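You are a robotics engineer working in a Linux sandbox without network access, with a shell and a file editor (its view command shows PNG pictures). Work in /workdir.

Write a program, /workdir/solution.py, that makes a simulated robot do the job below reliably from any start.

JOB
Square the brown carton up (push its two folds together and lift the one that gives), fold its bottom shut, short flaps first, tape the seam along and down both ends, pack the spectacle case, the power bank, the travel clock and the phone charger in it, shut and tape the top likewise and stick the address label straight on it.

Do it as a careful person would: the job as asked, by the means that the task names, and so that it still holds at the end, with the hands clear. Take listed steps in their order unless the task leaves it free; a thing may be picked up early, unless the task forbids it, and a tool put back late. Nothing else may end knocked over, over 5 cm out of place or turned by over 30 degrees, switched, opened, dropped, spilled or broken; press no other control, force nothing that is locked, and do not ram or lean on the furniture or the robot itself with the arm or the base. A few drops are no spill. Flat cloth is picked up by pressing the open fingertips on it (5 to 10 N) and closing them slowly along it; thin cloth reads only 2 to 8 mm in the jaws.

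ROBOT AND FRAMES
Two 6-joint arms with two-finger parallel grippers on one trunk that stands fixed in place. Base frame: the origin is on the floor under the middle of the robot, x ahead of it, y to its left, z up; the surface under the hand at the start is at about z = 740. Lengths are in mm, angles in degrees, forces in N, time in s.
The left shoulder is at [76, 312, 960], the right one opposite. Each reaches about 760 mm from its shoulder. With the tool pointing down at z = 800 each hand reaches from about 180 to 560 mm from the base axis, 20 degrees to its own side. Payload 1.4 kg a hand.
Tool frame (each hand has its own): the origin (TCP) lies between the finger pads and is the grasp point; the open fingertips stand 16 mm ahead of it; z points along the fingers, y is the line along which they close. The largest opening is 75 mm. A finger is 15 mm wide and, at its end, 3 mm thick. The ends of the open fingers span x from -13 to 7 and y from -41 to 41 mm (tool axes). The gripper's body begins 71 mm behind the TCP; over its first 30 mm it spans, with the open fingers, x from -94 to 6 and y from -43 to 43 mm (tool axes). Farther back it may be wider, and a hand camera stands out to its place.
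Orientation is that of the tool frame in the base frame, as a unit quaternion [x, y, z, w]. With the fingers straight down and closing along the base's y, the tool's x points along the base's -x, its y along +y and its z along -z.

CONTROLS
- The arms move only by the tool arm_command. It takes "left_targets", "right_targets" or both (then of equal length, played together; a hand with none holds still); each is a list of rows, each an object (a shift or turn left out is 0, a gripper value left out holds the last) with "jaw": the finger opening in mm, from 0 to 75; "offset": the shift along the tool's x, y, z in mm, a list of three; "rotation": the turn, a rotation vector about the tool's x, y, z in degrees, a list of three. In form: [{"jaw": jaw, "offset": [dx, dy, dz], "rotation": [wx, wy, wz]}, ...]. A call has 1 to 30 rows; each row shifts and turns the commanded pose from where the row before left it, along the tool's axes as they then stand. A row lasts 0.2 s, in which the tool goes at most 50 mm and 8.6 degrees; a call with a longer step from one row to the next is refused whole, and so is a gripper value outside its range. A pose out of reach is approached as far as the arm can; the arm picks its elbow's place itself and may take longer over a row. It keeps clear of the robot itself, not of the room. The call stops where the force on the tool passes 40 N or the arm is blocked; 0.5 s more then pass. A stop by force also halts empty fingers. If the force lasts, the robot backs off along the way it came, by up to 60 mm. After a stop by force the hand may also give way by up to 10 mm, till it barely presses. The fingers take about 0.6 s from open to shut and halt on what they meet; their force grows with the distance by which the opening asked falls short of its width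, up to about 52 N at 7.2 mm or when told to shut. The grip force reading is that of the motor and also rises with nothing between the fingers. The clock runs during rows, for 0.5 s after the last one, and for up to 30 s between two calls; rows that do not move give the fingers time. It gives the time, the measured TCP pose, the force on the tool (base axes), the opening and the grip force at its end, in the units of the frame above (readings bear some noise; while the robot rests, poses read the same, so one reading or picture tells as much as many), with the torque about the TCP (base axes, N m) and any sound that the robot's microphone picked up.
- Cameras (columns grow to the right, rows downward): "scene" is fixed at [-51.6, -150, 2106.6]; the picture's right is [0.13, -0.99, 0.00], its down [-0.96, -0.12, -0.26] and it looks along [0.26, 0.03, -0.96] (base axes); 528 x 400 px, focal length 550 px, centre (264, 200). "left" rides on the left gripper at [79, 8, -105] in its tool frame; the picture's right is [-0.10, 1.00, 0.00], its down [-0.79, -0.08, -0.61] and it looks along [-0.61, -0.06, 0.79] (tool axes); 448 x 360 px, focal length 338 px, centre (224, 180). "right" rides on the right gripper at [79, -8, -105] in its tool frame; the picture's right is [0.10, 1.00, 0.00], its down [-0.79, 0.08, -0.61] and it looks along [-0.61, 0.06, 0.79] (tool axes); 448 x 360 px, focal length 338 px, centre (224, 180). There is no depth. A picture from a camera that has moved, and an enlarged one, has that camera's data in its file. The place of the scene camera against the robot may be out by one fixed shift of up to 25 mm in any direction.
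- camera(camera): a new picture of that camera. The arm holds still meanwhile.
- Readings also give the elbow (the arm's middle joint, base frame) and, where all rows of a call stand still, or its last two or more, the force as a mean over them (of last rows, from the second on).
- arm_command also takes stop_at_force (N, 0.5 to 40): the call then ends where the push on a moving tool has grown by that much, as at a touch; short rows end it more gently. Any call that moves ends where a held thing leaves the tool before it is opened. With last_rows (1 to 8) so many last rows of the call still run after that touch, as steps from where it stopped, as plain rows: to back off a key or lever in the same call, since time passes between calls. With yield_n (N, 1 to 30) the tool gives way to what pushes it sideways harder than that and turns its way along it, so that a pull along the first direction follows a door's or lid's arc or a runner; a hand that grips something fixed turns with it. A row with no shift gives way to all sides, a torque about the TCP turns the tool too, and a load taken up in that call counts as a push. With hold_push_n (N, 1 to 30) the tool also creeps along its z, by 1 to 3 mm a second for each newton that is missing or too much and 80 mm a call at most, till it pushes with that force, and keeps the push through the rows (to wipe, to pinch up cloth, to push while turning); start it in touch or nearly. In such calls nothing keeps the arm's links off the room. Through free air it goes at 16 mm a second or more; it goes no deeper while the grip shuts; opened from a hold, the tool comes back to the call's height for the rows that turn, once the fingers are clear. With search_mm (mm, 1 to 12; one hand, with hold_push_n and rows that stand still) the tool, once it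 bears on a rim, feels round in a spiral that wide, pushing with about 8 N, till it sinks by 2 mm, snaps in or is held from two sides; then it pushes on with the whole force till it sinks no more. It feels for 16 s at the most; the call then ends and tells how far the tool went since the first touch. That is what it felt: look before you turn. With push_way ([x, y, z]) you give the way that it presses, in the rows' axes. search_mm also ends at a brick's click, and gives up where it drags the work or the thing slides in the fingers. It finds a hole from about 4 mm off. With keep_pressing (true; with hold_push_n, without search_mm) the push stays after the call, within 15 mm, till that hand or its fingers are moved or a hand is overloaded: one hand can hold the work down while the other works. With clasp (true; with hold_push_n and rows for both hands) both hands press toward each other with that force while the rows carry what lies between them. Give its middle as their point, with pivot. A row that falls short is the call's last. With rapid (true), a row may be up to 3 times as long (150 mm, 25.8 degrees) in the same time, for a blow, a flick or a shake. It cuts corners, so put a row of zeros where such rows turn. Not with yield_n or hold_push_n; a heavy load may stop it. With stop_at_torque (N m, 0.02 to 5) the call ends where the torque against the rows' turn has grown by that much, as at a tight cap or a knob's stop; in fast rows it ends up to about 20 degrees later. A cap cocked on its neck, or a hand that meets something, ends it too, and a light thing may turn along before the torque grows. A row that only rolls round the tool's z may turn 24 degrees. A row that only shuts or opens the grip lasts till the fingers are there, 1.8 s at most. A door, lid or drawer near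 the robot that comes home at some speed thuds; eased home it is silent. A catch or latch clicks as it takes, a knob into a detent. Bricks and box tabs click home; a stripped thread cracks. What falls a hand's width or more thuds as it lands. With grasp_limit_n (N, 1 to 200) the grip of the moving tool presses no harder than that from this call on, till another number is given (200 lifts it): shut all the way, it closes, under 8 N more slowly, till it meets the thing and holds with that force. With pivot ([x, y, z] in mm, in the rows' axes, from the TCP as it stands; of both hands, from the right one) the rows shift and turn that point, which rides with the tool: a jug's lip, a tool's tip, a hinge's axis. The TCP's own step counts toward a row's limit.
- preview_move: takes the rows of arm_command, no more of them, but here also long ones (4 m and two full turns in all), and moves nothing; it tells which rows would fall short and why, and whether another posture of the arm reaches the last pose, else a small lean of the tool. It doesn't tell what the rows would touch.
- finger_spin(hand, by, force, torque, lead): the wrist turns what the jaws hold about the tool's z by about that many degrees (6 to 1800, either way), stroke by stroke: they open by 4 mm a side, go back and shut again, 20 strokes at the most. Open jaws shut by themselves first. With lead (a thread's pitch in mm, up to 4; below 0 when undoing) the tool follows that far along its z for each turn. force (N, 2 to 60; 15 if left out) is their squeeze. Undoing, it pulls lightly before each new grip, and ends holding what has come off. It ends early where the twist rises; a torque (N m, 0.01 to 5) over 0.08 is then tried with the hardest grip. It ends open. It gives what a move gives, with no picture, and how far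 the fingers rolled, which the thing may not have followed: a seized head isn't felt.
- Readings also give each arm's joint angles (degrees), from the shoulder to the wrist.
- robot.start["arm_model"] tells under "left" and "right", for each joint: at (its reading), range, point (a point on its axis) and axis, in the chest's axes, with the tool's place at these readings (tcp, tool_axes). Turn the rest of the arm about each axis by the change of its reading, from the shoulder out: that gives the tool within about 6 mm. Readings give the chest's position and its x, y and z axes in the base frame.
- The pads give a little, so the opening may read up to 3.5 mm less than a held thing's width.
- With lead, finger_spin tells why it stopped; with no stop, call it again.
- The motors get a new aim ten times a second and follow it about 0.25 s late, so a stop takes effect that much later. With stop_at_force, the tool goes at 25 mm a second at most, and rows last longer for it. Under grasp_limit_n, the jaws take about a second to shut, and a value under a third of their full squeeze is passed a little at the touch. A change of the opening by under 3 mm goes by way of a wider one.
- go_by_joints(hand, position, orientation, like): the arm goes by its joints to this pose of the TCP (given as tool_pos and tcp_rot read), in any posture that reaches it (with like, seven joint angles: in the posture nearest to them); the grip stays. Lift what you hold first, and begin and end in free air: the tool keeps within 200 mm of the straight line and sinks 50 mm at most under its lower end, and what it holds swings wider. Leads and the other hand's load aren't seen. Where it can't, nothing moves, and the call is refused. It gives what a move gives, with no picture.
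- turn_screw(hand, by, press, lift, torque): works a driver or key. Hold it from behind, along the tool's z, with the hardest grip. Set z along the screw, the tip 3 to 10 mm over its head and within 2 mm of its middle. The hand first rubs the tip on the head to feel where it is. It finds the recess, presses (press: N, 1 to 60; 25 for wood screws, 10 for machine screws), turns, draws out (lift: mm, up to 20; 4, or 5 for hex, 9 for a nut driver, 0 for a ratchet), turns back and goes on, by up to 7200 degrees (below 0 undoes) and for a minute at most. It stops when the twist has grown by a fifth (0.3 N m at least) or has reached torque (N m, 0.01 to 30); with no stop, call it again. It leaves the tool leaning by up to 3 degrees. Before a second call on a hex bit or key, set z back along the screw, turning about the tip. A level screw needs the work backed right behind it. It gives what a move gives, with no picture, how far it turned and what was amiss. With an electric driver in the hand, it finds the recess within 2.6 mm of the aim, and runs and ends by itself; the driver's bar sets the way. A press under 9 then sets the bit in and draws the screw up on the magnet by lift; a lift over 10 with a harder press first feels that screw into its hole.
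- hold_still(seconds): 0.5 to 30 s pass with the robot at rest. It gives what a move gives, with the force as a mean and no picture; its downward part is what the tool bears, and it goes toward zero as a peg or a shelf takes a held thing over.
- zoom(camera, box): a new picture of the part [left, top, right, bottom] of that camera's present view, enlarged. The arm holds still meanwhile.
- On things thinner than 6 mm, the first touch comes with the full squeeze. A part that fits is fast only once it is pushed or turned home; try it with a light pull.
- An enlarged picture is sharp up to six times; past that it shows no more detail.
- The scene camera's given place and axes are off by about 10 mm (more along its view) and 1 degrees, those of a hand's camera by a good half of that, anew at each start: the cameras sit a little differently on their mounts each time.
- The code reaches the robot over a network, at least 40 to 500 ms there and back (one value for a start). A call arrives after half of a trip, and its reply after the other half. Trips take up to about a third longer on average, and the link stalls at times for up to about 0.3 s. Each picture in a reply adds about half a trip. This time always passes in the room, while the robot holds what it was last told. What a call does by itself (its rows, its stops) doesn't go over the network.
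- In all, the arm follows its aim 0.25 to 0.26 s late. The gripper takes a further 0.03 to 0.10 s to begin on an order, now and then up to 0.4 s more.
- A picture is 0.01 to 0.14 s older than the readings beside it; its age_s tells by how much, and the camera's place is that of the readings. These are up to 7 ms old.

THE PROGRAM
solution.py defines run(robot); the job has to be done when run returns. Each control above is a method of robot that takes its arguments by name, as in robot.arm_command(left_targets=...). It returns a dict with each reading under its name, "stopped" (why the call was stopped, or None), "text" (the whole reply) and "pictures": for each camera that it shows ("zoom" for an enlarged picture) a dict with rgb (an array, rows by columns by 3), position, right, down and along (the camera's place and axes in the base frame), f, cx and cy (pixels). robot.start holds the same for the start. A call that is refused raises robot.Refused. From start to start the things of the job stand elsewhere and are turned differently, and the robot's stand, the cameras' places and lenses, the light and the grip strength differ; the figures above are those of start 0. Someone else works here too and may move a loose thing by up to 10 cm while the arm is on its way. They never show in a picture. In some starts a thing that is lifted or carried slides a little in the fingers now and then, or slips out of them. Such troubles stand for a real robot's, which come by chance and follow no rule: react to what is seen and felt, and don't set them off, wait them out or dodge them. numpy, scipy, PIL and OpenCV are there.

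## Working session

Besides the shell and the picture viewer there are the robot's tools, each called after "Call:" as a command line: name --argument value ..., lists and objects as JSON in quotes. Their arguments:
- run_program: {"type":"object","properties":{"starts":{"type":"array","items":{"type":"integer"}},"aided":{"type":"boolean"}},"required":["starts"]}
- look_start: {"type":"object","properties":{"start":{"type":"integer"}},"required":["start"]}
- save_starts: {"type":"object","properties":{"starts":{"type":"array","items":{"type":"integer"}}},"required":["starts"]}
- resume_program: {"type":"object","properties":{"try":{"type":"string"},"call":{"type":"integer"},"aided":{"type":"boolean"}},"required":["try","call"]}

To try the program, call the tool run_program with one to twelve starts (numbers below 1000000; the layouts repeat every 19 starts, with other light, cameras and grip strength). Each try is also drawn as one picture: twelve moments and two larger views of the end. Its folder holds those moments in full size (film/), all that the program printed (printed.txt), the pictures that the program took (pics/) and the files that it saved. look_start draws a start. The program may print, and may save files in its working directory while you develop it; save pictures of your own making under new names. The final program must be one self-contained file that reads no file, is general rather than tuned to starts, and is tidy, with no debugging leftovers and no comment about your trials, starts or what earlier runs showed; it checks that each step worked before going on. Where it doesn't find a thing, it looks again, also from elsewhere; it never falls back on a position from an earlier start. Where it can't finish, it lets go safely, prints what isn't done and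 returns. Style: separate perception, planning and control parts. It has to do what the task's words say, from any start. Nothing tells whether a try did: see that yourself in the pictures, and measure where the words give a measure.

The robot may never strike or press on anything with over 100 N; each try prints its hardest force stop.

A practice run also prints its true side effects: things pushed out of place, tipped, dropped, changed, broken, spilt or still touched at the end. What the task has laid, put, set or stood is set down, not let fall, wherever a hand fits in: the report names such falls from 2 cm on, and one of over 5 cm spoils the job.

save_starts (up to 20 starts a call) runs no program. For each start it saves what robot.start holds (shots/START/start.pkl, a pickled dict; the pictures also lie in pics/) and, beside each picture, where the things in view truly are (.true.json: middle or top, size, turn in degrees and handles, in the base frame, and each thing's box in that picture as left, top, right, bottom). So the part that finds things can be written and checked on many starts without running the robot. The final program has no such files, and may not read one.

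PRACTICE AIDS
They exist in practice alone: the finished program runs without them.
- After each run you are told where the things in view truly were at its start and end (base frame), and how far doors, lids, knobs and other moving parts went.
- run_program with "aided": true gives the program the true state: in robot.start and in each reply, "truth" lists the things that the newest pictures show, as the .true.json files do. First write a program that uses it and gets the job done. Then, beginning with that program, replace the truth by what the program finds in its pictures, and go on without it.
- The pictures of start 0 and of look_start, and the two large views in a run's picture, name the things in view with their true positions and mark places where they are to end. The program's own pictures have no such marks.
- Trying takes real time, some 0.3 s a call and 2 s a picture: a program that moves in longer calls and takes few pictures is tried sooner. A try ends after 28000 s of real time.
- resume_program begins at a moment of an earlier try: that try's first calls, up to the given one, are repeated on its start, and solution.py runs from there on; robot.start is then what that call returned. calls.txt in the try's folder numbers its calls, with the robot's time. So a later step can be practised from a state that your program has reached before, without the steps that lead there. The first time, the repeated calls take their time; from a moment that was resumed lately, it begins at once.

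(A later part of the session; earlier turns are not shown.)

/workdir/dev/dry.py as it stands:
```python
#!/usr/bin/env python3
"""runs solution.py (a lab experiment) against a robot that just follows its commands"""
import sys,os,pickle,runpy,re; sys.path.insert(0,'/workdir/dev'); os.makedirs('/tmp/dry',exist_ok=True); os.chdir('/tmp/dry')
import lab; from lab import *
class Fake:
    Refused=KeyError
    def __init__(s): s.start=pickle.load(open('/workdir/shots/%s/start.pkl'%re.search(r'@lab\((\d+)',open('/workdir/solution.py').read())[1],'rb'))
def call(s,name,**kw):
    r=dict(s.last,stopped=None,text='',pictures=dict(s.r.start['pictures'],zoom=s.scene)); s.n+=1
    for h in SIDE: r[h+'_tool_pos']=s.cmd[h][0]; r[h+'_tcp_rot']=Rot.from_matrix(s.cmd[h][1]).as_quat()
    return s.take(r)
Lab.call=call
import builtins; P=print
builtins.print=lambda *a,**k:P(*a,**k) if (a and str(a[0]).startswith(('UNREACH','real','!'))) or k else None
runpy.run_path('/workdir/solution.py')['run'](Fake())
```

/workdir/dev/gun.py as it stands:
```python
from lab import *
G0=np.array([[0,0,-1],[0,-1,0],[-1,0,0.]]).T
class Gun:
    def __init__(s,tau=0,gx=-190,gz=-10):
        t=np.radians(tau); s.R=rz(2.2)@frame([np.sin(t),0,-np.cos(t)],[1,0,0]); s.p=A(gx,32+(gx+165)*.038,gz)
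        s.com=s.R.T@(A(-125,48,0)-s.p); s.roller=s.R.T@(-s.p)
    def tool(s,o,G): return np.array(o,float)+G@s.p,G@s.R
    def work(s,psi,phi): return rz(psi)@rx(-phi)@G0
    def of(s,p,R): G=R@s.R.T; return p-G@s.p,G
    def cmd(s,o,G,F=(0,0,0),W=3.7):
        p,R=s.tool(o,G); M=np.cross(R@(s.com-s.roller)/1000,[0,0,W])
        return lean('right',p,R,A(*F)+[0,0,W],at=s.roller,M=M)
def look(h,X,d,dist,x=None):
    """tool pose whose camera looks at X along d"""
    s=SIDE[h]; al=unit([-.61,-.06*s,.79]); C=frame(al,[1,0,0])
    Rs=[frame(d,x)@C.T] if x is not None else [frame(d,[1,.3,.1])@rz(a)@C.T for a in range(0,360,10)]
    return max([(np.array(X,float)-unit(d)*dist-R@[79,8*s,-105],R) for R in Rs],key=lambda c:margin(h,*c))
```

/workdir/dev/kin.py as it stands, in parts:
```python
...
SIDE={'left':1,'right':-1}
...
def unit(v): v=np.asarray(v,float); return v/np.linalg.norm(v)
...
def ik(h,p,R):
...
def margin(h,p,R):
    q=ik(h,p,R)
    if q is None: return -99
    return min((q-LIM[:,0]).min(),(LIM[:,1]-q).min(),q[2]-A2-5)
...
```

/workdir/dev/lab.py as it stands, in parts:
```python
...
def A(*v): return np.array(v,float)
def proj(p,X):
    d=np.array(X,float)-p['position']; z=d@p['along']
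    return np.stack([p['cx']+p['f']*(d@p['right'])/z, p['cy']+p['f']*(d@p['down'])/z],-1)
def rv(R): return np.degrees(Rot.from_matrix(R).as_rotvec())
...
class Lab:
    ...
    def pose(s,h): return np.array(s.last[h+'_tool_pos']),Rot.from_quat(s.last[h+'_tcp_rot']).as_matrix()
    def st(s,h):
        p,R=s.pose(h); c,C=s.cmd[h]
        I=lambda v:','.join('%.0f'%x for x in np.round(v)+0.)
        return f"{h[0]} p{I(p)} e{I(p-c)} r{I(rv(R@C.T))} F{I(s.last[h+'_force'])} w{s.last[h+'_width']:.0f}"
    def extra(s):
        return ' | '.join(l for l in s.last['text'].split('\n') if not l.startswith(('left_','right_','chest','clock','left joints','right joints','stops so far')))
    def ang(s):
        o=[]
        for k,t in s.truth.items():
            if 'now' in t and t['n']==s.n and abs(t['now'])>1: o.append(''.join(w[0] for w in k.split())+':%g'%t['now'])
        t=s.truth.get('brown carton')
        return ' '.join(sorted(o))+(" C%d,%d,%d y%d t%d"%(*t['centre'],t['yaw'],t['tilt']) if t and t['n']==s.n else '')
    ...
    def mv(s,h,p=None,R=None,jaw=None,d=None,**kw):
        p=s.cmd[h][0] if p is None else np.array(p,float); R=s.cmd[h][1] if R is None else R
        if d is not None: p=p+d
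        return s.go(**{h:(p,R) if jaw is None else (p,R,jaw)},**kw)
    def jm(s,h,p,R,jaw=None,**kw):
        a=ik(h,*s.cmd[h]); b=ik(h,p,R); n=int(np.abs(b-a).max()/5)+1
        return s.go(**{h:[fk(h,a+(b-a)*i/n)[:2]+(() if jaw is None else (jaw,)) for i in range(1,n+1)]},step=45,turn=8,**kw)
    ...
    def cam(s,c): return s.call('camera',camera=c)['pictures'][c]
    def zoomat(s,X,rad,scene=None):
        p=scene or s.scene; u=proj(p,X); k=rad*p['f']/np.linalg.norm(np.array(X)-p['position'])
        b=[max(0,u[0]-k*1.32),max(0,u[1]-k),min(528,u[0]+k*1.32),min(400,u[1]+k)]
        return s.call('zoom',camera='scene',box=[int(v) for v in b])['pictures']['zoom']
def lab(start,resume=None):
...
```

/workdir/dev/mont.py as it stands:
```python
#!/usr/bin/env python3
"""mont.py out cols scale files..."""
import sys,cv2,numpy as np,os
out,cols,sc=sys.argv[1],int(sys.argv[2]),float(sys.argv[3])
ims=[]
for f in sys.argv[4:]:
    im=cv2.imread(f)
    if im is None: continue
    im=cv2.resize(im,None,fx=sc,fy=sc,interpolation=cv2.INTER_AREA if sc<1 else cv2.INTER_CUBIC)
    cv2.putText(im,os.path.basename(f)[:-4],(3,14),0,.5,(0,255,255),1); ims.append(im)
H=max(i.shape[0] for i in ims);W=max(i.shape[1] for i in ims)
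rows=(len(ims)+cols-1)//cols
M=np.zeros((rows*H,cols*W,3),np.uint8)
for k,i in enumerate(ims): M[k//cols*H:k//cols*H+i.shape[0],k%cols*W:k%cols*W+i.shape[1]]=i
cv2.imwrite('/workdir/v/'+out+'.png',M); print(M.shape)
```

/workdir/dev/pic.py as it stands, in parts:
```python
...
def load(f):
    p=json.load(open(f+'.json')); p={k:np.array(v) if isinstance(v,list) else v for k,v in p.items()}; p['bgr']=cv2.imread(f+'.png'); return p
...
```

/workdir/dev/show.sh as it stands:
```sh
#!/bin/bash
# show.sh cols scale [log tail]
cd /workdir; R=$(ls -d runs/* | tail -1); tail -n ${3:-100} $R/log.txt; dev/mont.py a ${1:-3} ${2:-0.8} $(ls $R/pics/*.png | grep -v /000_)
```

View /workdir/v/a.png

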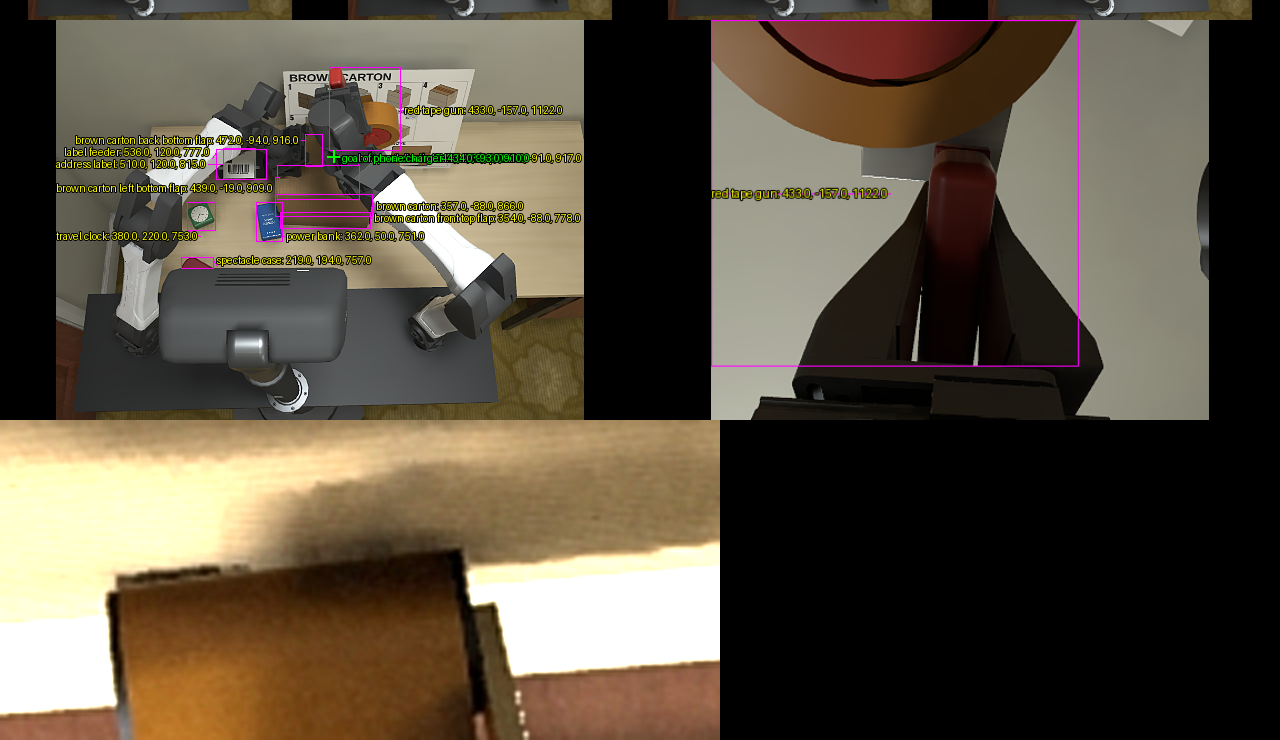

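```bash
cd /workdir; cat > solution.py <<'E'
import sys; sys.path.insert(0,'/workdir/dev')
from gun import *
@lab(9,('032_start9',177))
def run(L):
    W=A(426,-204,866); psi=-4
    g=Gun(15,-195,-4)
    def at(y,z,phi,F=(0,0,0)): return g.cmd(A(W[0],W[1],0)+rz(psi)@[0,y-2,z],g.work(psi,phi),rz(psi)@F)
    def go(*a,**k):
        L.go(right=at(*a),step=6,turn=3,**k); print(L.n,L.st('right'),g.of(*L.pose('right'))[0],L.extra())
    z=lambda:L.call('zoom',camera='left',box=[150,120,300,240])
    go(10,960,30); go(10,930,30); go(10,930,30,(0,0,-12),wait=5); z()
    go(40,930,30,(0,2,-12));go(80,930,30,(0,2,-12)); z(); go(80,930,30); go(80,970,30);z()
    L.go(right=at(-150,980,0),step=15); print(L.st('right'),L.ang()); z(); L.zoomat(W+[0,50,50],150)
E
dev/dry.py
```

```text
real 0 calls 190
```

Call:
resume_program --try "032_start9" --call 177 --aided true

```text
start 9: the program ran to its end; ended at 369 s after 13 calls; force stops 0; side effects: lost carton back bottom is still touched; lost carton front bottom is still touched; lost gun is still touched; picture: runs/033_start9/film.png
truly, at the start (base frame, mm): spectacle case middle [219.0, 194.0, 757.0], turned 149.0 degrees; brown carton inside top [295.0, -145.0, 818.0], turned -90.0 degrees; power bank middle [363.0, 45.0, 751.0], turned 102.0 degrees; travel clock middle [380.0, 220.0, 753.0], turned 115.0 degrees; phone charger middle [497.0, 243.0, 754.0], turned 21.0 degrees; address label middle [510.0, 120.0, 815.0], turned -90.0 degrees; brown carton left bottom flap middle [255.0, -110.0, 748.0], turned to 0.0 degrees (shut 90.0, open 0.0); brown carton left wall middle [340.0, -110.0, 748.0], turned to 2.0 degrees (shut 90.0, open 0.0); brown carton front bottom flap middle [251.0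, -145.0, 742.0], turned to 0.0 degrees (shut 90.0, open 0.0); brown carton left top flap middle [425.0, -110.0, 748.0], turned to 0.0 degrees (shut 90.0, open 0.0); brown carton back wall middle [340.0, -295.0, 751.0], turned to 178.0 degrees (shut 90.0, open 0.0); brown carton back bottom flap middle [251.0, -295.0, 751.0], turned to 0.0 degrees (shut 90.0, open 0.0); brown carton front top flap middle [429.0, -145.0, 742.0], turned to 0.0 degrees (shut 90.0, open 0.0); brown carton back top flap middle [429.0, -295.0, 751.0], turned to 0.0 degrees (shut 90.0, open 0.0); carton leaflet middle [569.0, -210.0, 883.0], turned -90.0 degrees; label feeder middle [536.0, 120.0, 777.0], turned -90.0 degrees
truly, at the end (base frame, mm): brown carton middle [356.0, -85.0, 866.0], turned -95.0 degrees; spectacle case middle [219.0, 194.0, 757.0], turned 149.0 degrees; brown carton inside top [433.0, -91.0, 910.0], turned -95.0 degrees; power bank middle [362.0, 52.0, 751.0], turned 100.0 degrees; travel clock middle [380.0, 220.0, 753.0], turned 115.0 degrees; address label middle [510.0, 120.0, 815.0], turned -90.0 degrees; brown carton left bottom flap middle [440.0, -17.0, 909.0], turned to 95.2 degrees (shut 90.0, open 0.0); red tape gun middle [410.0, -403.0, 1113.0], turned -82.0 degrees; brown carton front bottom flap middle [395.0, -88.0, 917.0], turned to 90.3 degrees (shut 90.0, open 0.0); brown carton left wall middle [442.0, 21.0, 866.0], turned to 90.7 degrees (shut 90.0, open 0.0); brown carton back bottom flap middle [472.0, -92.0, 916.0], turned to 90.6 degrees (shut 90.0, open 0.0); brown carton back wall middle [510.0, -95.0, 865.0], turned to 89.3 degrees (shut 90.0, open 0.0); brown carton right bottom flap middle [427.0, -164.0, 910.0], turned to 93.5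 degrees (shut 90.0, open 0.0); brown carton left top flap middle [441.0, 21.0, 781.0], turned to 1.0 degrees (shut 90.0, open 0.0); brown carton front top flap middle [354.0, -85.0, 778.0], turned to -2.5 degrees (shut 90.0, open 0.0); brown carton right wall middle [424.0, -202.0, 866.0], turned to 90.7 degrees (shut 90.0, open 0.0)
truly, parts that move: brown carton left bottom flap turns from 90 (shut) to 0 (open) degrees: 0 at the start, 0 to 95.2 on the way, 95.2 at the end; brown carton left wall turns from 90 (shut) to 0 (open) degrees: 2 at the start, 2 to 90.8 on the way, 90.7 at the end; brown carton front bottom flap turns from 90 (shut) to 0 (open) degrees: 0 at the start, 0 to 90.5 on the way, 90.3 at the end; brown carton left top flap turns from 90 (shut) to 0 (open) degrees: 0 at the start, 0 to 1 on the way, 1 at the end; brown carton back wall turns from 90 (shut) to 0 (open) degrees: 178 at the start, 89.2 to 178 on the way, 89.3 at the end; brown carton back bottom flap turns from 90 (shut) to 0 (open) degrees: 0 at the start, 0 to 90.6 on the way, 90.6 at the end; brown carton front top flap turns from 90 (shut) to 0 (open) degrees: 0 at the start, -5.3 to 0 on the way, -2.5 at the end; brown carton back top flap turns from 90 (shut) to 0 (open) degrees: 0 at the start, 0 to 0 on the way, 0 at the end
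178 r p434,-126,1148 e-2,4,-15 r0,3,1 F0,0,-1 w22 [ 425.6 -193.5  962.2] 
179 r p435,-126,1118 e-1,3,-15 r0,2,1 F1,3,-1 w22 [ 426.7 -193.3  932.4] 
180 r p428,-128,1072 e-4,-11,-5 r-4,2,-1 F-1,-3,-2 w22 [ 398.7 -208.4  894.2] 
182 r p431,-116,1065 e-7,-45,-18 r-13,4,-5 F-1,-12,-4 w22 [ 396.3 -205.6  892.4] 
183 r p433,-90,1063 e-8,-62,-19 r-20,6,-6 F1,-8,-2 w22 [ 392.4 -197.4  902.8] 
185 r p439,-73,1100 e-2,-12,-32 r-6,5,-2 F0,-2,-6 w22 [ 418.  -160.6  924.1] the left forearm leant on something, up to 6 N | heard: rip
186 r p441,-57,1150 e2,5,-22 r-1,2,1 F2,2,-5 w22 [ 431.8 -128.9  966.7] the left forearm leant on something, up to 8 N
r p414,-384,1166 e-6,4,-42 r2,8,0 F-1,3,-7 w22 bbf:90.6 bw:89.3 fbf:90.3 ftf:-2.5 lbf:95.2 lw:90.7 rbf:93.5 rw:90.7 C356,-85,866 y-95 t90
real 52 calls 190
```

```bash
cd /workdir; dev/show.sh 3 0.8 0
```

```text
(640, 1266, 3)
```

View /workdir/v/a.png

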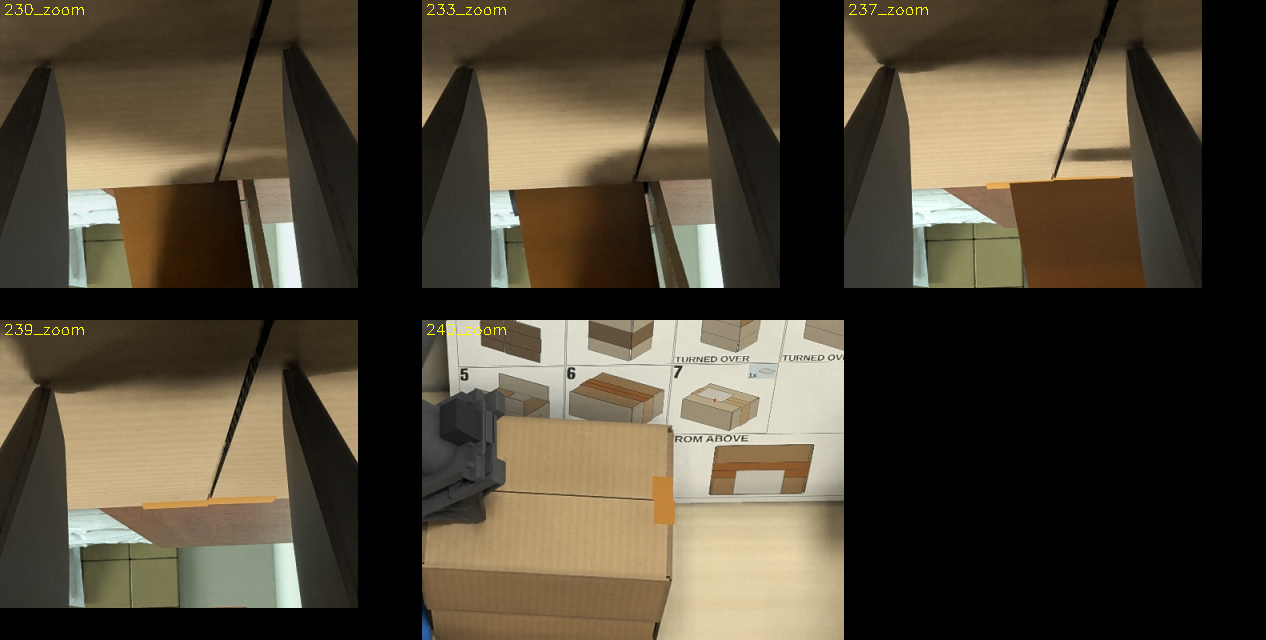

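```bash
cd /workdir; grep -H "heard\|leant" runs/*/log.txt | cut -c1-200
```

```text
runs/033_start9/log.txt:185 r p439,-73,1100 e-2,-12,-32 r-6,5,-2 F0,-2,-6 w22 bbf:90.6 bw:89.3 fbf:90.3 ftf:-2.5 lbf:95.2 lw:90.7 rbf:93.5 rw:90.7 C356,-85,866 y-95 t90 the left forearm leant on somet
runs/033_start9/log.txt:186 r p441,-57,1150 e2,5,-22 r-1,2,1 F2,2,-5 w22 bbf:90.6 bw:89.3 fbf:90.3 ftf:-2.5 lbf:95.2 lw:90.7 rbf:93.5 rw:90.7 C356,-85,866 y-95 t90 the left forearm leant on something,
runs/033_start9/log.txt:188 r p414,-384,1166 e-6,4,-42 r2,8,0 F-1,3,-7 w22 bbf:90.6 bw:89.3 fbf:90.3 ftf:-2.5 lbf:95.2 lw:90.7 rbf:93.5 rw:90.7 C356,-85,866 y-95 t90 heard: snap
```

```bash
cd /workdir; cat >> dev/gun.py <<'E'
def trueroller(L,g):
    t=L.truth['red tape gun']; o,G=g.of(*L.pose('right')); c=A(*t['centre']); d=unit(A(*t['handles'][0])-c); m=unit(G@[-91,-25,0])
    G2=Rot.align_vectors([d],[m])[0].as_matrix()@G
    return c+G2@[141.5,-51,0],G2
E
cat > solution.py <<'E'
import sys; sys.path.insert(0,'/workdir/dev')
from gun import *
@lab(9,('032_start9',164))
def run(L):
    W=A(427,-204,866); psi=-3
    g=Gun(15,-195,-4)
    def at(y,z,phi,F=(0,0,0)): return g.cmd(A(W[0],W[1],0)+rz(psi)@[4,y+4,z+8],g.work(psi,phi),rz(psi)@F)
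    def go(*a,q=0,**k):
        L.go(right=at(*a),step=8,turn=4,**k); o,G=trueroller(L,g)
        if not q or L.extra(): print(L.n,a,g.of(*L.pose('right'))[0].round(),'true',o.round(),rv(G@g.work(psi,0).T).round(),A(*L.last['right_force']).round(),L.extra())
        return 'rip' in L.extra()
    for phi,F in((-20,4),(-20,9),(10,4),(30,3),(30,8),(45,3),(45,8)):
        go(-50,876,phi,q=1); go(-12,876,phi,q=1); go(-12,876,phi,(0,F,0),wait=5); r=go(-12,890,phi,(0,F,0),q=1); r|=go(-12,890,phi,q=1); r|=go(-30,915,phi,q=1)
        if r: break
    L.call('zoom',camera='left',box=[150,120,300,240])
E
dev/dry.py
```

```text
real 0 calls 207
```

Call:
resume_program --try "032_start9" --call 164 --aided true

```text
start 9: the program ran to its end; ended at 403 s after 43 calls; force stops 0; side effects: lost carton back bottom is still touched; lost carton front bottom is still touched; lost gun is still touched; picture: runs/034_start9/film.png
truly, at the start (base frame, mm): spectacle case middle [219.0, 194.0, 757.0], turned 149.0 degrees; brown carton inside top [295.0, -145.0, 818.0], turned -90.0 degrees; power bank middle [363.0, 45.0, 751.0], turned 102.0 degrees; travel clock middle [380.0, 220.0, 753.0], turned 115.0 degrees; phone charger middle [497.0, 243.0, 754.0], turned 21.0 degrees; address label middle [510.0, 120.0, 815.0], turned -90.0 degrees; brown carton left bottom flap middle [255.0, -110.0, 748.0], turned to 0.0 degrees (shut 90.0, open 0.0); brown carton left wall middle [340.0, -110.0, 748.0], turned to 2.0 degrees (shut 90.0, open 0.0); brown carton front bottom flap middle [251.0, -145.0, 742.0], turned to 0.0 degrees (shut 90.0, open 0.0); brown carton left top flap middle [425.0, -110.0, 748.0], turned to 0.0 degrees (shut 90.0, open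 0.0); brown carton back wall middle [340.0, -295.0, 751.0], turned to 178.0 degrees (shut 90.0, open 0.0); brown carton back bottom flap middle [251.0, -295.0, 751.0], turned to 0.0 degrees (shut 90.0, open 0.0); brown carton front top flap middle [429.0, -145.0, 742.0], turned to 0.0 degrees (shut 90.0, open 0.0); brown carton back top flap middle [429.0, -295.0, 751.0], turned to 0.0 degrees (shut 90.0, open 0.0); carton leaflet middle [569.0, -210.0, 883.0], turned -90.0 degrees; label feeder middle [536.0, 120.0, 777.0], turned -90.0 degrees
truly, at the end (base frame, mm): brown carton middle [359.0, -89.0, 866.0], turned -93.0 degrees; spectacle case middle [219.0, 194.0, 757.0], turned 149.0 degrees; brown carton inside top [436.0, -92.0, 910.0], turned -93.0 degrees; power bank middle [362.0, 49.0, 751.0], turned 99.0 degrees; travel clock middle [380.0, 220.0, 753.0], turned 115.0 degrees; address label middle [510.0, 120.0, 815.0], turned -90.0 degrees; brown carton left bottom flap middle [440.0, -18.0, 909.0], turned to 95.1 degrees (shut 90.0, open 0.0); red tape gun middle [440.0, -157.0, 1052.0], turned -89.0 degrees; brown carton front bottom flap middle [397.0, -91.0, 917.0], turned to 90.3 degrees (shut 90.0, open 0.0); brown carton left wall middle [441.0, 20.0, 866.0], turned to 90.6 degrees (shut 90.0, open 0.0); brown carton back bottom flap middle [475.0, -93.0, 916.0], turned to 90.6 degrees (shut 90.0, open 0.0); brown carton right bottom flap middle [432.0, -165.0, 910.0], turned to 93.6 degrees (shut 90.0, open 0.0); brown carton front top flap middle [356.0, -89.0, 778.0], turned to -2.6 degrees (shut 90.0, open 0.0); brown carton right wall middle [430.0, -203.0, 866.0], turned to 90.6 degrees (shut 90.0, open 0.0); label feeder middle [536.0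, 120.0, 777.0], turned -90.0 degrees; carton leaflet middle [577.0, -210.0, 883.0], turned -90.0 degrees
truly, parts that move: brown carton left bottom flap turns from 90 (shut) to 0 (open) degrees: 0 at the start, 0 to 95.1 on the way, 95.1 at the end; brown carton left wall turns from 90 (shut) to 0 (open) degrees: 2 at the start, 2 to 90.8 on the way, 90.6 at the end; brown carton front bottom flap turns from 90 (shut) to 0 (open) degrees: 0 at the start, 0 to 90.5 on the way, 90.3 at the end; brown carton left top flap turns from 90 (shut) to 0 (open) degrees: 0 at the start, 0 to 0 on the way, 0 at the end; brown carton back wall turns from 90 (shut) to 0 (open) degrees: 178 at the start, 89.2 to 178 on the way, 89.4 at the end; brown carton back bottom flap turns from 90 (shut) to 0 (open) degrees: 0 at the start, 0 to 90.6 on the way, 90.6 at the end; brown carton front top flap turns from 90 (shut) to 0 (open) degrees: 0 at the start, -5.3 to 0 on the way, -2.6 at the end; brown carton back top flap turns from 90 (shut) to 0 (open) degrees: 0 at the start, 0 to 0 on the way, 0 at the end
167 (-12, 876, -20, (0, 4, 0)) [ 427. -205.  885.] true [ 431. -208.  887.] [23. -1.  1.] [ 1. -4. -3.] heard: rip
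173 (-12, 876, -20, (0, 9, 0)) [ 427. -202.  886.] true [ 430. -208.  887.] [23. -1.  1.] [ 1. -8. -3.] 
177 (-50, 876, 10) [ 419. -249.  876.] true [ 427. -250.  877.] [-10.   0.   1.] [-3. -2. -7.] heard: snap
179 (-12, 876, 10, (0, 4, 0)) [ 426. -201.  879.] true [ 432. -204.  880.] [-8. -0.  2.] [-2. -5. -5.] 
185 (-12, 876, 30, (0, 3, 0)) [ 430. -211.  883.] true [ 444. -215.  886.] [-31.  -1.   2.] [-2. -5. -4.] 
191 (-12, 876, 30, (0, 8, 0)) [ 433. -206.  885.] true [ 446. -213.  887.] [-30.  -2.   1.] [ 1. -6. -4.] 
197 (-12, 876, 45, (0, 3, 0)) [ 434. -212.  889.] true [ 449. -214.  893.] [-44.  -1.  -0.] [-1. -8. -2.] 
203 (-12, 876, 45, (0, 8, 0)) [ 436. -207.  891.] true [ 453. -211.  895.] [-44.  -2.   0.] [ -2. -11.  -3.] 
real 169 calls 207
```

```bash
cd /workdir; sed -i 's/G@\[-91,-25,0\]/G@[-93.3,-16.8,0]/' dev/gun.py
cat > dev/t.py <<'E'
from lab import *
import glob
D={}
for f in sorted(glob.glob('../runs/*/hist.pkl')):
    H=pickle.load(open(f,'rb'))
    for a,b in zip(H,H[1:]):
        for h in SIDE:
            try:
                qa,qb=ik(h,*a['cmd'][h]),ik(h,*b['cmd'][h]); m=np.delete(b['last'][h+'_joint angles'],2)
                if np.abs(qb-m).max()<1.6 and not 15<b['last'][h+'_width']<30: D[tuple(qb.round(3))+tuple(m)]=(h,qb-qa,qb-m,qb)
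            except Exception as e: pass
for h in SIDE:
  X=[v for v in D.values() if v[0]==h]; d=np.array([v[1] for v in X]); e=np.array([v[2] for v in X])
  for j in range(6): print(h,j+1,*['%5.2f +-%.2f n%d'%(np.median(e[k,j]),np.subtract(*np.percentile(e[k,j],[84,16]))/2,k.sum()) for k in(d[:,j]>2,d[:,j]<-2)])
print(b['last']['text'])
E
cd dev; python3 t.py
```

```text
left 1  0.33 +-0.38 n38 -0.26 +-0.16 n17
left 2  0.78 +-0.29 n48 -0.93 +-0.23 n36
left 3  0.39 +-0.42 n39 -0.47 +-0.30 n36
left 4  0.28 +-0.44 n40 -0.58 +-0.37 n53
left 5  0.36 +-0.37 n30 -0.44 +-0.28 n31
left 6  0.39 +-0.30 n29 -0.20 +-0.25 n24
right 1  0.33 +-0.24 n44 -0.27 +-0.20 n52
right 2  0.80 +-0.30 n63 -0.84 +-0.32 n53
right 3  0.51 +-0.30 n64 -0.47 +-0.34 n54
right 4  0.39 +-0.24 n64 -0.18 +-0.50 n86
right 5  0.29 +-0.20 n28 -0.56 +-0.23 n40
right 6  0.49 +-0.23 n58 -0.48 +-0.22 n48
clock: 402.7
left_tool_pos: [429.1, -15.6, 928.0]
left_tcp_rot: [0.66, 0.663, -0.27, 0.23]
left_force: [-2.3, -1.4, 16.5]
left_moment: [-0.13, -0.15, 0.02]
left_width: 36.0
left_grip_force: 0.1
left_joint angles: [32.2, 34.2, 0.0, 75.9, 47.3, 54.1, -50.1]
left_elbow: [203.1, 209.9, 1178.2]
right_tool_pos: [438.4, -111.8, 1073.8]
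right_tcp_rot: [-0.228, 0.736, -0.334, 0.543]
right_force: [1.1, 2.8, -6.9]
right_moment: [0.39, -0.09, -0.1]
right_width: 21.8
right_grip_force: 54.0
right_joint angles: [48.0, 3.5, 0.0, 114.4, -5.7, 150.5, -29.1]
right_elbow: [84.0, -273.0, 1223.0]
right joints allow a turn about the tool's z of: [150.0, -80.0]
chest position: [-0.2, -0.0, 960.2]
chest axes: [[1.0, 0.0, 0.0002], [0.0, 1.0, 0.0], [-0.0002, 0.0, 1.0]]
```

```bash
cd /workdir
cat >> dev/gun.py <<'E'
BAND=A(.3,.83,.48,.35,.42,.42)
class Taper:
    def __init__(s,L,W,psi):
        s.L=L; s.W=A(W[0],W[1],0); s.psi=psi; s.g=g=Gun(15,-198,2); g.p[1]-=14; g.roller=g.R.T@-g.p; s.off=np.zeros(6); s.q=None; s.x=0
    def go(s,y,z,phi,F=(0,0),q=0,step=8,**k):
        L,g=s.L,s.g; o=s.W+rz(s.psi)@[s.x,y,z]; G=g.work(s.psi,phi)
        q0=ik('right',*g.tool(o,G))
        if s.q is not None: s.off=np.clip(s.off+2*(q0-s.q),-BAND,BAND)
        s.q=q0; c=fk('right',ik('right',*g.cmd(o,G,rz(s.psi)@[0,*F]))+s.off)[:2]
        L.go(right=c,step=step,turn=4,**k); o,G=trueroller(L,g); loc=lambda o:(rz(-s.psi)@(o-s.W)).round().astype(int)
        if not q or L.extra(): print(L.n,(y,z,phi,F),loc(g.of(*L.pose('right'))[0]),'true',loc(o),rv(G@g.work(s.psi,0).T).round().astype(int),'F',A(*L.last['right_force']).round().astype(int),L.truth['brown carton']['centre'][:2],L.extra())
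E
cat > solution.py <<'E'
import sys; sys.path.insert(0,'/workdir/dev')
from gun import *
@lab(9,('032_start9',164))
def run(L):
    T=Taper(L,(427,-206),-3); go=T.go
    z=lambda:L.call('zoom',camera='left',box=[130,100,330,260])
    go(-40,868,-25); go(-12,868,-25); go(-12,868,-25,(4,0),wait=3)
    go(-12,895,-25,(3,2)); go(-12,918,-25,(3,2)); go(-10,930,-25,(0,2)); go(5,932,-20,(2,0)); go(15,930,-20,(2,-6)); z()
    go(70,930,-20,(2,-6));go(140,930,-20,(2,-6)); z()
    L.go(left=(L.pose('left')[0],L.pose('left')[1]),step=10); L.mv('left',d=[0,20,30],step=8); L.mv('left',d=[0,100,30]); print(L.n,L.ang())
    L.jm('left',*look('left',(430,20,890),(.5,-1,-.1),330))
    go(180,930,0,(2,-6));go(215,930,20,(2,-6)); L.cam('left'); print(L.ang())
    go(222,930,65,(2,-4)); go(236,926,70,(2,-1)); go(240,910,70,(0,-2)); L.cam('left'); go(239,890,70,(-1,-2)); go(239,860,70,(-1,-2)); L.cam('left')
    for phi in(60,50,40,30): go(240,858,phi,(0,-2))
    go(270,858,30); L.cam('left'); go(290,1000,0); L.cam('left'); print(L.ang())
E
dev/dry.py
```

```text
real 0 calls 183Traceback (most recent call last):
  File "/workdir/dev/dry.py", line 15, in <module>
    runpy.run_path('/workdir/solution.py')['run'](Fake())
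    ~~~~~~~~~~~~~~~~~~~~~~~~~~~~~~~~~~~~~~~~~~~~~^^^^^^^^
  File "/workdir/dev/lab.py", line 97, in run
    try: fn(L)
         ~~^^^
  File "/workdir/solution.py", line 13, in run
    go(222,930,65,(2,-4)); go(236,926,70,(2,-1)); go(240,910,70,(0,-2)); L.cam('left'); go(239,890,70,(-1,-2)); go(239,860,70,(-1,-2)); L.cam('left')
    ~~^^^^^^^^^^^^^^^^^^^
  File "/workdir/dev/gun.py", line 29, in go
    if s.q is not None: s.off=np.clip(s.off+2*(q0-s.q),-BAND,BAND)
                                               ~~^~~~
TypeError: unsupported operand type(s) for -: 'NoneType' and 'float'
```

```bash
cd /workdir; cat > dev/t.py <<'E'
from gun import *
for tau in(0,15):
 g=Gun(tau,-190,-4)
 for psi in(-15,0,15,30):
  o=[]
  for xc in(340,400,460):
    ok=[]
    for yc in range(-400,0,10):
      m=99
      for top in(844,919):
        for y,z,phi,F in((-150,-50,-25,(0,0)),(-124,-50,-25,(4,0)),(-100,12,-20,(2,-6)),(0,12,-20,(2,-6)),(100,12,10,(2,-6)),(124,10,68,(2,0)),(124,-55,68,(0,-2)),(124,-55,30,(0,-2))):
          try:
            a=(A(xc,yc,top)+rz(psi)@[0,y,z],g.work(psi,phi)); m=min(m,margin('right',*g.cmd(*a,rz(psi)@[0,*F])))
            _,_,(sh,el,j4,w)=fk('right',ik('right',*g.tool(*a))); d=lambda x:np.hypot(max(0,x[0]-150),max(0,x[2]-893,850-x[2]))
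            if min(d(j4),d(w))<40: m=-1
          except TypeError: m=-1
      if m>2: ok.append(yc)
    o.append((xc,ok[0],ok[-1],ok[-1]-ok[0]+10-10*len(ok)) if ok else None)
  print(tau,psi,o)
E
cd dev; python3 t.py
```

```text
0 -15 [(340, -350, -280, 0), (400, -400, -240, 0), (460, -400, -160, 0)]
0 0 [None, (400, -300, -60, 0), (460, -340, -80, 0)]
0 15 [None, None, (460, -210, -10, 0)]
0 30 [None, None, None]
15 -15 [(340, -400, -330, 0), (400, -400, -230, 0), (460, -400, -240, 0)]
15 0 [(340, -400, -240, 0), (400, -400, -140, 0), (460, -400, -150, 0)]
15 15 [None, None, (460, -370, -60, 0)]
15 30 [None, None, None]
```

```bash
cd /workdir; python3 - <<'E'
s=open('solution.py').read()
s=s.replace("    L.jm('left',*look('left',(430,20,890),(.5,-1,-.1),330))\n","""    go(140,945,-20); RL=rx(-65)@rz(-90)@DOWN
    L.mv('left',A(440,70,850),RL,75); L.mv('left',A(440,38,850),step=8)
    L.go(**{h:(L.cmd[h][0]+[0,-90,0],L.cmd[h][1]) for h in SIDE},step=8); print(L.n,L.ang(),L.extra())
    c=L.truth['inside']; T.psi=c['yaw']+90; T.W=A(*c['top'][:2],0)+rz(T.psi)@[0,-113,0]; print('!',T.W,T.psi)
    if 'dry' in sys.argv[0]: T.W=A(427,-296,0)
    L.mv('left',d=[0,100,60]); L.jm('left',*look('left',(430,-70,890),(.3,-1,-.05),430))
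""")
open('solution.py','w').write(s)
E
dev/dry.py
```

```text
! [ 428.1 -206.8    0. ] -3.0
real 0 calls 203
```

Call:
resume_program --try "032_start9" --call 164 --aided true

```text
start 9: the program ran to its end; ended at 395 s after 39 calls; force stops 0; side effects: lost gun is still touched; picture: runs/035_start9/film.png
truly, at the start (base frame, mm): spectacle case middle [219.0, 194.0, 757.0], turned 149.0 degrees; brown carton inside top [295.0, -145.0, 818.0], turned -90.0 degrees; power bank middle [363.0, 45.0, 751.0], turned 102.0 degrees; travel clock middle [380.0, 220.0, 753.0], turned 115.0 degrees; phone charger middle [497.0, 243.0, 754.0], turned 21.0 degrees; address label middle [510.0, 120.0, 815.0], turned -90.0 degrees; brown carton left bottom flap middle [255.0, -110.0, 748.0], turned to 0.0 degrees (shut 90.0, open 0.0); brown carton left wall middle [340.0, -110.0, 748.0], turned to 2.0 degrees (shut 90.0, open 0.0); brown carton front bottom flap middle [251.0, -145.0, 742.0], turned to 0.0 degrees (shut 90.0, open 0.0); brown carton left top flap middle [425.0, -110.0, 748.0], turned to 0.0 degrees (shut 90.0, open 0.0); brown carton back wall middle [340.0, -295.0, 751.0], turned to 178.0 degrees (shut 90.0, open 0.0); brown carton back bottom flap middle [251.0, -295.0, 751.0], turned to 0.0 degrees (shut 90.0, open 0.0); brown carton front top flap middle [429.0, -145.0, 742.0], turned to 0.0 degrees (shut 90.0, open 0.0); brown carton back top flap middle [429.0, -295.0, 751.0], turned to 0.0 degrees (shut 90.0, open 0.0); carton leaflet middle [569.0, -210.0, 883.0], turned -90.0 degrees; label feeder middle [536.0, 120.0, 777.0], turned -90.0 degrees
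truly, at the end (base frame, mm): brown carton middle [350.0, -193.0, 866.0], turned -90.0 degrees; spectacle case middle [219.0, 194.0, 757.0], turned 149.0 degrees; power bank middle [362.0, 50.0, 751.0], turned 99.0 degrees; travel clock middle [380.0, 220.0, 753.0], turned 115.0 degrees; phone charger middle [497.0, 243.0, 754.0], turned 21.0 degrees; address label middle [510.0, 120.0, 815.0], turned -90.0 degrees; red tape gun middle [431.0, -71.0, 1187.0], turned 85.0 degrees; label feeder middle [536.0, 120.0, 777.0], turned -90.0 degrees; brown carton left wall middle [426.0, -80.0, 866.0], turned to 90.7 degrees (shut 90.0, open 0.0); brown carton left bottom flap middle [427.0, -118.0, 912.0], turned to 92.0 degrees (shut 90.0, open 0.0); brown carton left top flap middle [426.0, -80.0, 782.0], turned to 0.7 degrees (shut 90.0, open 0.0); brown carton back bottom flap middle [466.0, -190.0, 917.0], turned to 90.4 degrees (shut 90.0, open 0.0); brown carton front bottom flap middle [388.0, -193.0, 917.0], turned to 90.5 degrees (shut 90.0, open 0.0); brown carton right bottom flap middle [427.0, -265.0, 911.0], turned to 92.8 degrees (shut 90.0, open 0.0); brown carton back wall middle [504.0, -190.0, 866.0], turned to 89.3 degrees (shut 90.0, open 0.0); brown carton front top flap middle [351.0, -193.0, 778.0], turned to 1.0 degrees (shut 90.0, open 0.0)
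truly, parts that move: brown carton left bottom flap turns from 90 (shut) to 0 (open) degrees: 0 at the start, 0 to 95.1 on the way, 92 at the end; brown carton left wall turns from 90 (shut) to 0 (open) degrees: 2 at the start, 2 to 90.7 on the way, 90.7 at the end; brown carton front bottom flap turns from 90 (shut) to 0 (open) degrees: 0 at the start, 0 to 90.5 on the way, 90.5 at the end; brown carton left top flap turns from 90 (shut) to 0 (open) degrees: 0 at the start, 0 to 0.7 on the way, 0.7 at the end; brown carton back wall turns from 90 (shut) to 0 (open) degrees: 178 at the start, 89.3 to 178 on the way, 89.3 at the end; brown carton back bottom flap turns from 90 (shut) to 0 (open) degrees: 0 at the start, 0 to 90.6 on the way, 90.4 at the end; brown carton front top flap turns from 90 (shut) to 0 (open) degrees: 0 at the start, -2.9 to 1.6 on the way, 1 at the end; brown carton back top flap turns from 90 (shut) to 0 (open) degrees: 0 at the start, 0 to 1.6 on the way, 1.6 at the end
-20, (0, 0)) [ -1 148 941] true [ -1 146 939] [16 -2  0] F [-3 -2 -8] [347.0, -90.0] 
183 bbf:90.5 fbf:90.5 ftf:1.4 lbf:92.8 lw:90.7 rbf:93 rw:90.7 C350,-178,866 y-90 t90 
! [ 427. -291.    0.] 0.0
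186 (180, 930, 0, (2, -6)) [  1 204 930] true [  6 204 930] [-1 -3  2] F [ 1 -3  2] [350.0, -178.0] heard: rip
187 (215, 930, 20, (2, -6)) [-12 250 896] true [ -4 248 895] [-22   0   6] F [ 1  0 -4] [350.0, -193.0] heard: rip, snap
bbf:90.4 bw:89.3 fbf:90.5 lbf:92 lw:90.7 rbf:92.8 C350,-193,866 y-90 t90
189 (222, 930, 65, (2, -4)) [ 16 259 893] true [ 35 262 892] [-62  -6   5] F [ -4 -15  -4] [350.0, -193.0] the right wrist leant on something, up to 6 N
190 (236, 926, 70, (2, -1)) [ 13 254 904] true [ 33 257 903] [-64  -6   4] F [-3 -9 -3] [350.0, -193.0] right hand out of reach, approached as far as the arm can: row 2 (row 2: the arm would meet the other arm; short by 5.0 mm and 3.0 degrees) | the right wrist leant on something, up to 5 N
191 (240, 910, 70, (0, -2)) [ 14 255 903] true [ 34 257 903] [-65  -6   4] F [ 0 -4 -2] [350.0, -193.0] right hand out of reach, approached as far as the arm can: row 1 (row 1: the arm would meet the other arm; short by 6.0 mm and 1.0 degrees) | the right wrist leant on something, up to 4 N
193 (239, 890, 70, (-1, -2)) [ 14 255 903] true [ 34 257 903] [-65  -6   4] F [-2 -7 -2] [350.0, -193.0] right hand out of reach, approached as far as the arm can: row 1 (row 1: the arm would meet the other arm; short by 7.0 mm and 1.0 degrees)
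194 (239, 860, 70, (-1, -2)) [ 14 255 903] true [ 34 257 903] [-65  -6   4] F [-2 -6 -2] [350.0, -193.0] right hand out of reach, approached as far as the arm can: row 1 (row 1: the arm would meet the other arm; short by 8.0 mm and 0.0 degrees)
196 (240, 858, 60, (0, -2)) [ 15 270 891] true [ 30 274 890] [-55  -6   6] F [ 1  4 -4] [350.0, -193.0] the right wrist leant on something, up to 5 N
197 (240, 858, 50, (0, -2)) [ 12 268 894] true [ 23 271 892] [-46  -5   5] F [ 4 13 -1] [350.0, -193.0] 
198 (240, 858, 40, (0, -2)) [ 11 266 897] true [ 21 269 894] [-36  -4   5] F [ 3  9 -3] [350.0, -193.0] 
199 (240, 858, 30, (0, -2)) [  9 263 897] true [ 17 264 896] [-26  -4   5] F [ 3  7 -2] [350.0, -193.0] 
200 (270, 858, 30, (0, 0)) [  6 285 909] true [ 15 286 907] [-27  -3   4] F [ 0  3 -4] [350.0, -193.0] 
202 (290, 1000, 0, (0, 0)) [   3  280 1052] true [   3  281 1050] [ 4 -1  3] F [ -3  -2 -11] [350.0, -193.0] 
bbf:90.4 bw:89.3 fbf:90.5 lbf:92 lw:90.7 rbf:92.8 C350,-193,866 y-90 t90
real 82 calls 203
```

```bash
cd /workdir; dev/show.sh 4 0.8 0
```

```text
(576, 1432, 3)
```

View /workdir/v/a.png

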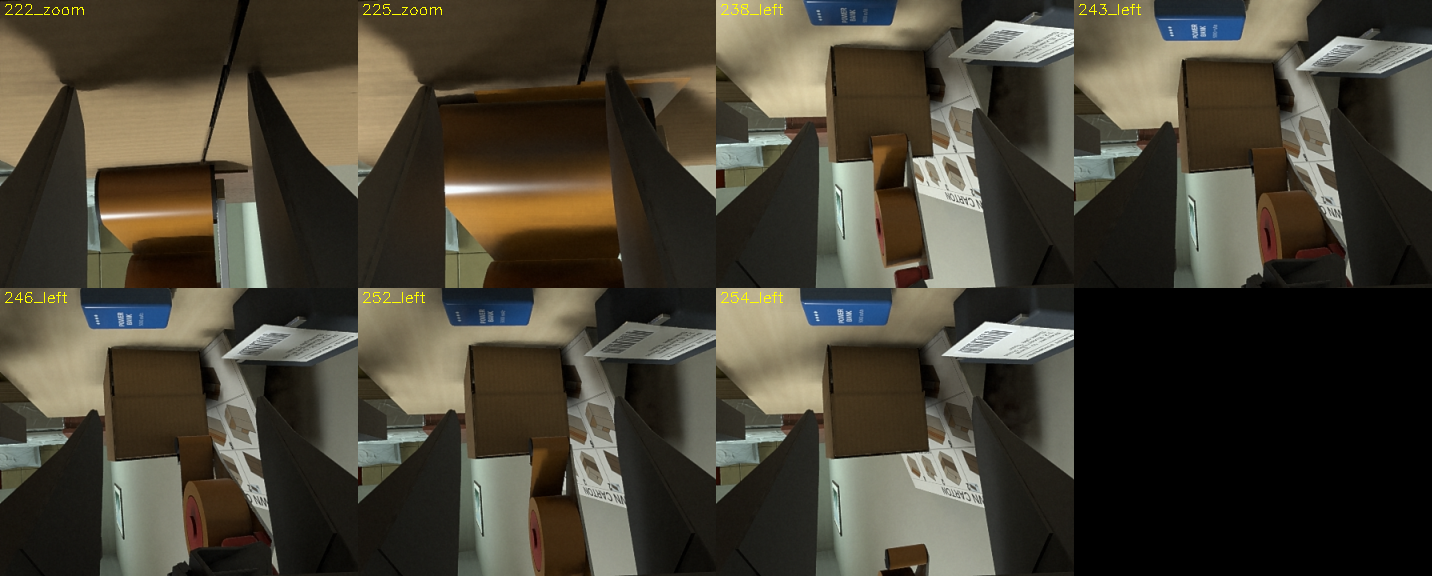

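```bash
cd /workdir; head -13 runs/035_start9/printed.txt | cut -c1-170
cat > solution.py <<'E'
import sys; sys.path.insert(0,'/workdir/dev')
from gun import *
@lab(9,('035_start9',184))
def run(L):
    T=Taper(L,(427,-291),0); go=T.go
    L.jm('left',*look('left',(430,-70,890),(.2,-1,-.25),560)); print('!',L.cmd['left'][0])
    def z():
        p=L.cam('left') if not hasattr(L,'lp') else L.lp; L.lp=p; u=proj(p,(427,-60,900)); L.call('zoom',camera='left',box=[int(v) for v in(u[0]-62,u[1]-50,u[0]+62,u[1]+50)])
    go(150,930,-10,(0,-5));go(200,930,10,(0,-5)); go(205,930,65,(0,-4)); go(220,930,70,(0,-3))
    go(234,927,70,(0,-1)); go(240,912,70); z(); go(239,890,70); go(239,860,70); z()
    for phi in(60,50,40,30): go(239,858,phi)
    z(); go(270,858,30); go(290,1000,0); z(); print(L.ang())
    go(-150,1030,0,step=25);L.zoomat((427,-180,900),150)
E
dev/dry.py
```

```text
165 (-40, 868, -25, (0, 0)) [ -2 -41 870] true [ -3 -36 874] [22 -2  0] F [ 0  2 -1] [357.0, -90.0] 
166 (-12, 868, -25, (0, 0)) [ -2 -14 867] true [ -2 -12 870] [22 -2 -1] F [ 3 -2 -2] [357.0, -90.0] 
167 (-12, 868, -25, (4, 0)) [ -3 -11 867] true [ -5 -12 870] [22 -2  0] F [ 1 -6 -2] [357.0, -89.0] heard: rip
168 (-12, 895, -25, (3, 2)) [  9 -11 906] true [  6 -11 908] [22 -4  0] F [ 1 -6 -4] [357.0, -89.0] 
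169 (-12, 918, -25, (3, 2)) [  0  15 937] true [ -3  15 939] [26 -4  3] F [ 0 -2 -8] [357.0, -89.0] heard: rip
170 (-10, 930, -25, (0, 2)) [  8   1 950] true [  5   1 951] [23 -5  1] F [ 2 -1 -4] [357.0, -89.0] 
171 (5, 932, -20, (2, 0)) [ -7  26 938] true [-10  26 938] [19 -2  2] F [-1 -1 -8] [357.0, -89.0] 
172 (15, 930, -20, (2, -6)) [-17  29 926] true [-16  30 929] [18 -1  2] F [ 1 -2  5] [357.0, -89.0] 
174 (70, 930, -20, (2, -6)) [ -6  89 928] true [ -6  88 930] [19 -1  2] F [-3 -2 -2] [357.0, -89.0] heard: snap, rip
175 (140, 930, -20, (2, -6)) [ -6 157 930] true [ -6 154 930] [17 -1  2] F [-3 -6 -2] [357.0, -89.0] heard: rip, rip
179 bbf:90.5 fbf:90.5 ftf:1.1 lbf:94 lw:90.7 rbf:93.6 rw:90.7 C352,-89,866 y-93 t90
180 (140, 945, -20, (0, 0)) [ -1 148 941] true [ -1 146 939] [16 -2  0] F [-3 -2 -8] [347.0, -90.0] 
183 bbf:90.5 fbf:90.5 ftf:1.4 lbf:92.8 lw:90.7 rbf:93 rw:90.7 C350,-178,866 y-90 t90 
! [348.4 338.4 990.4]
real 0 calls 206
```

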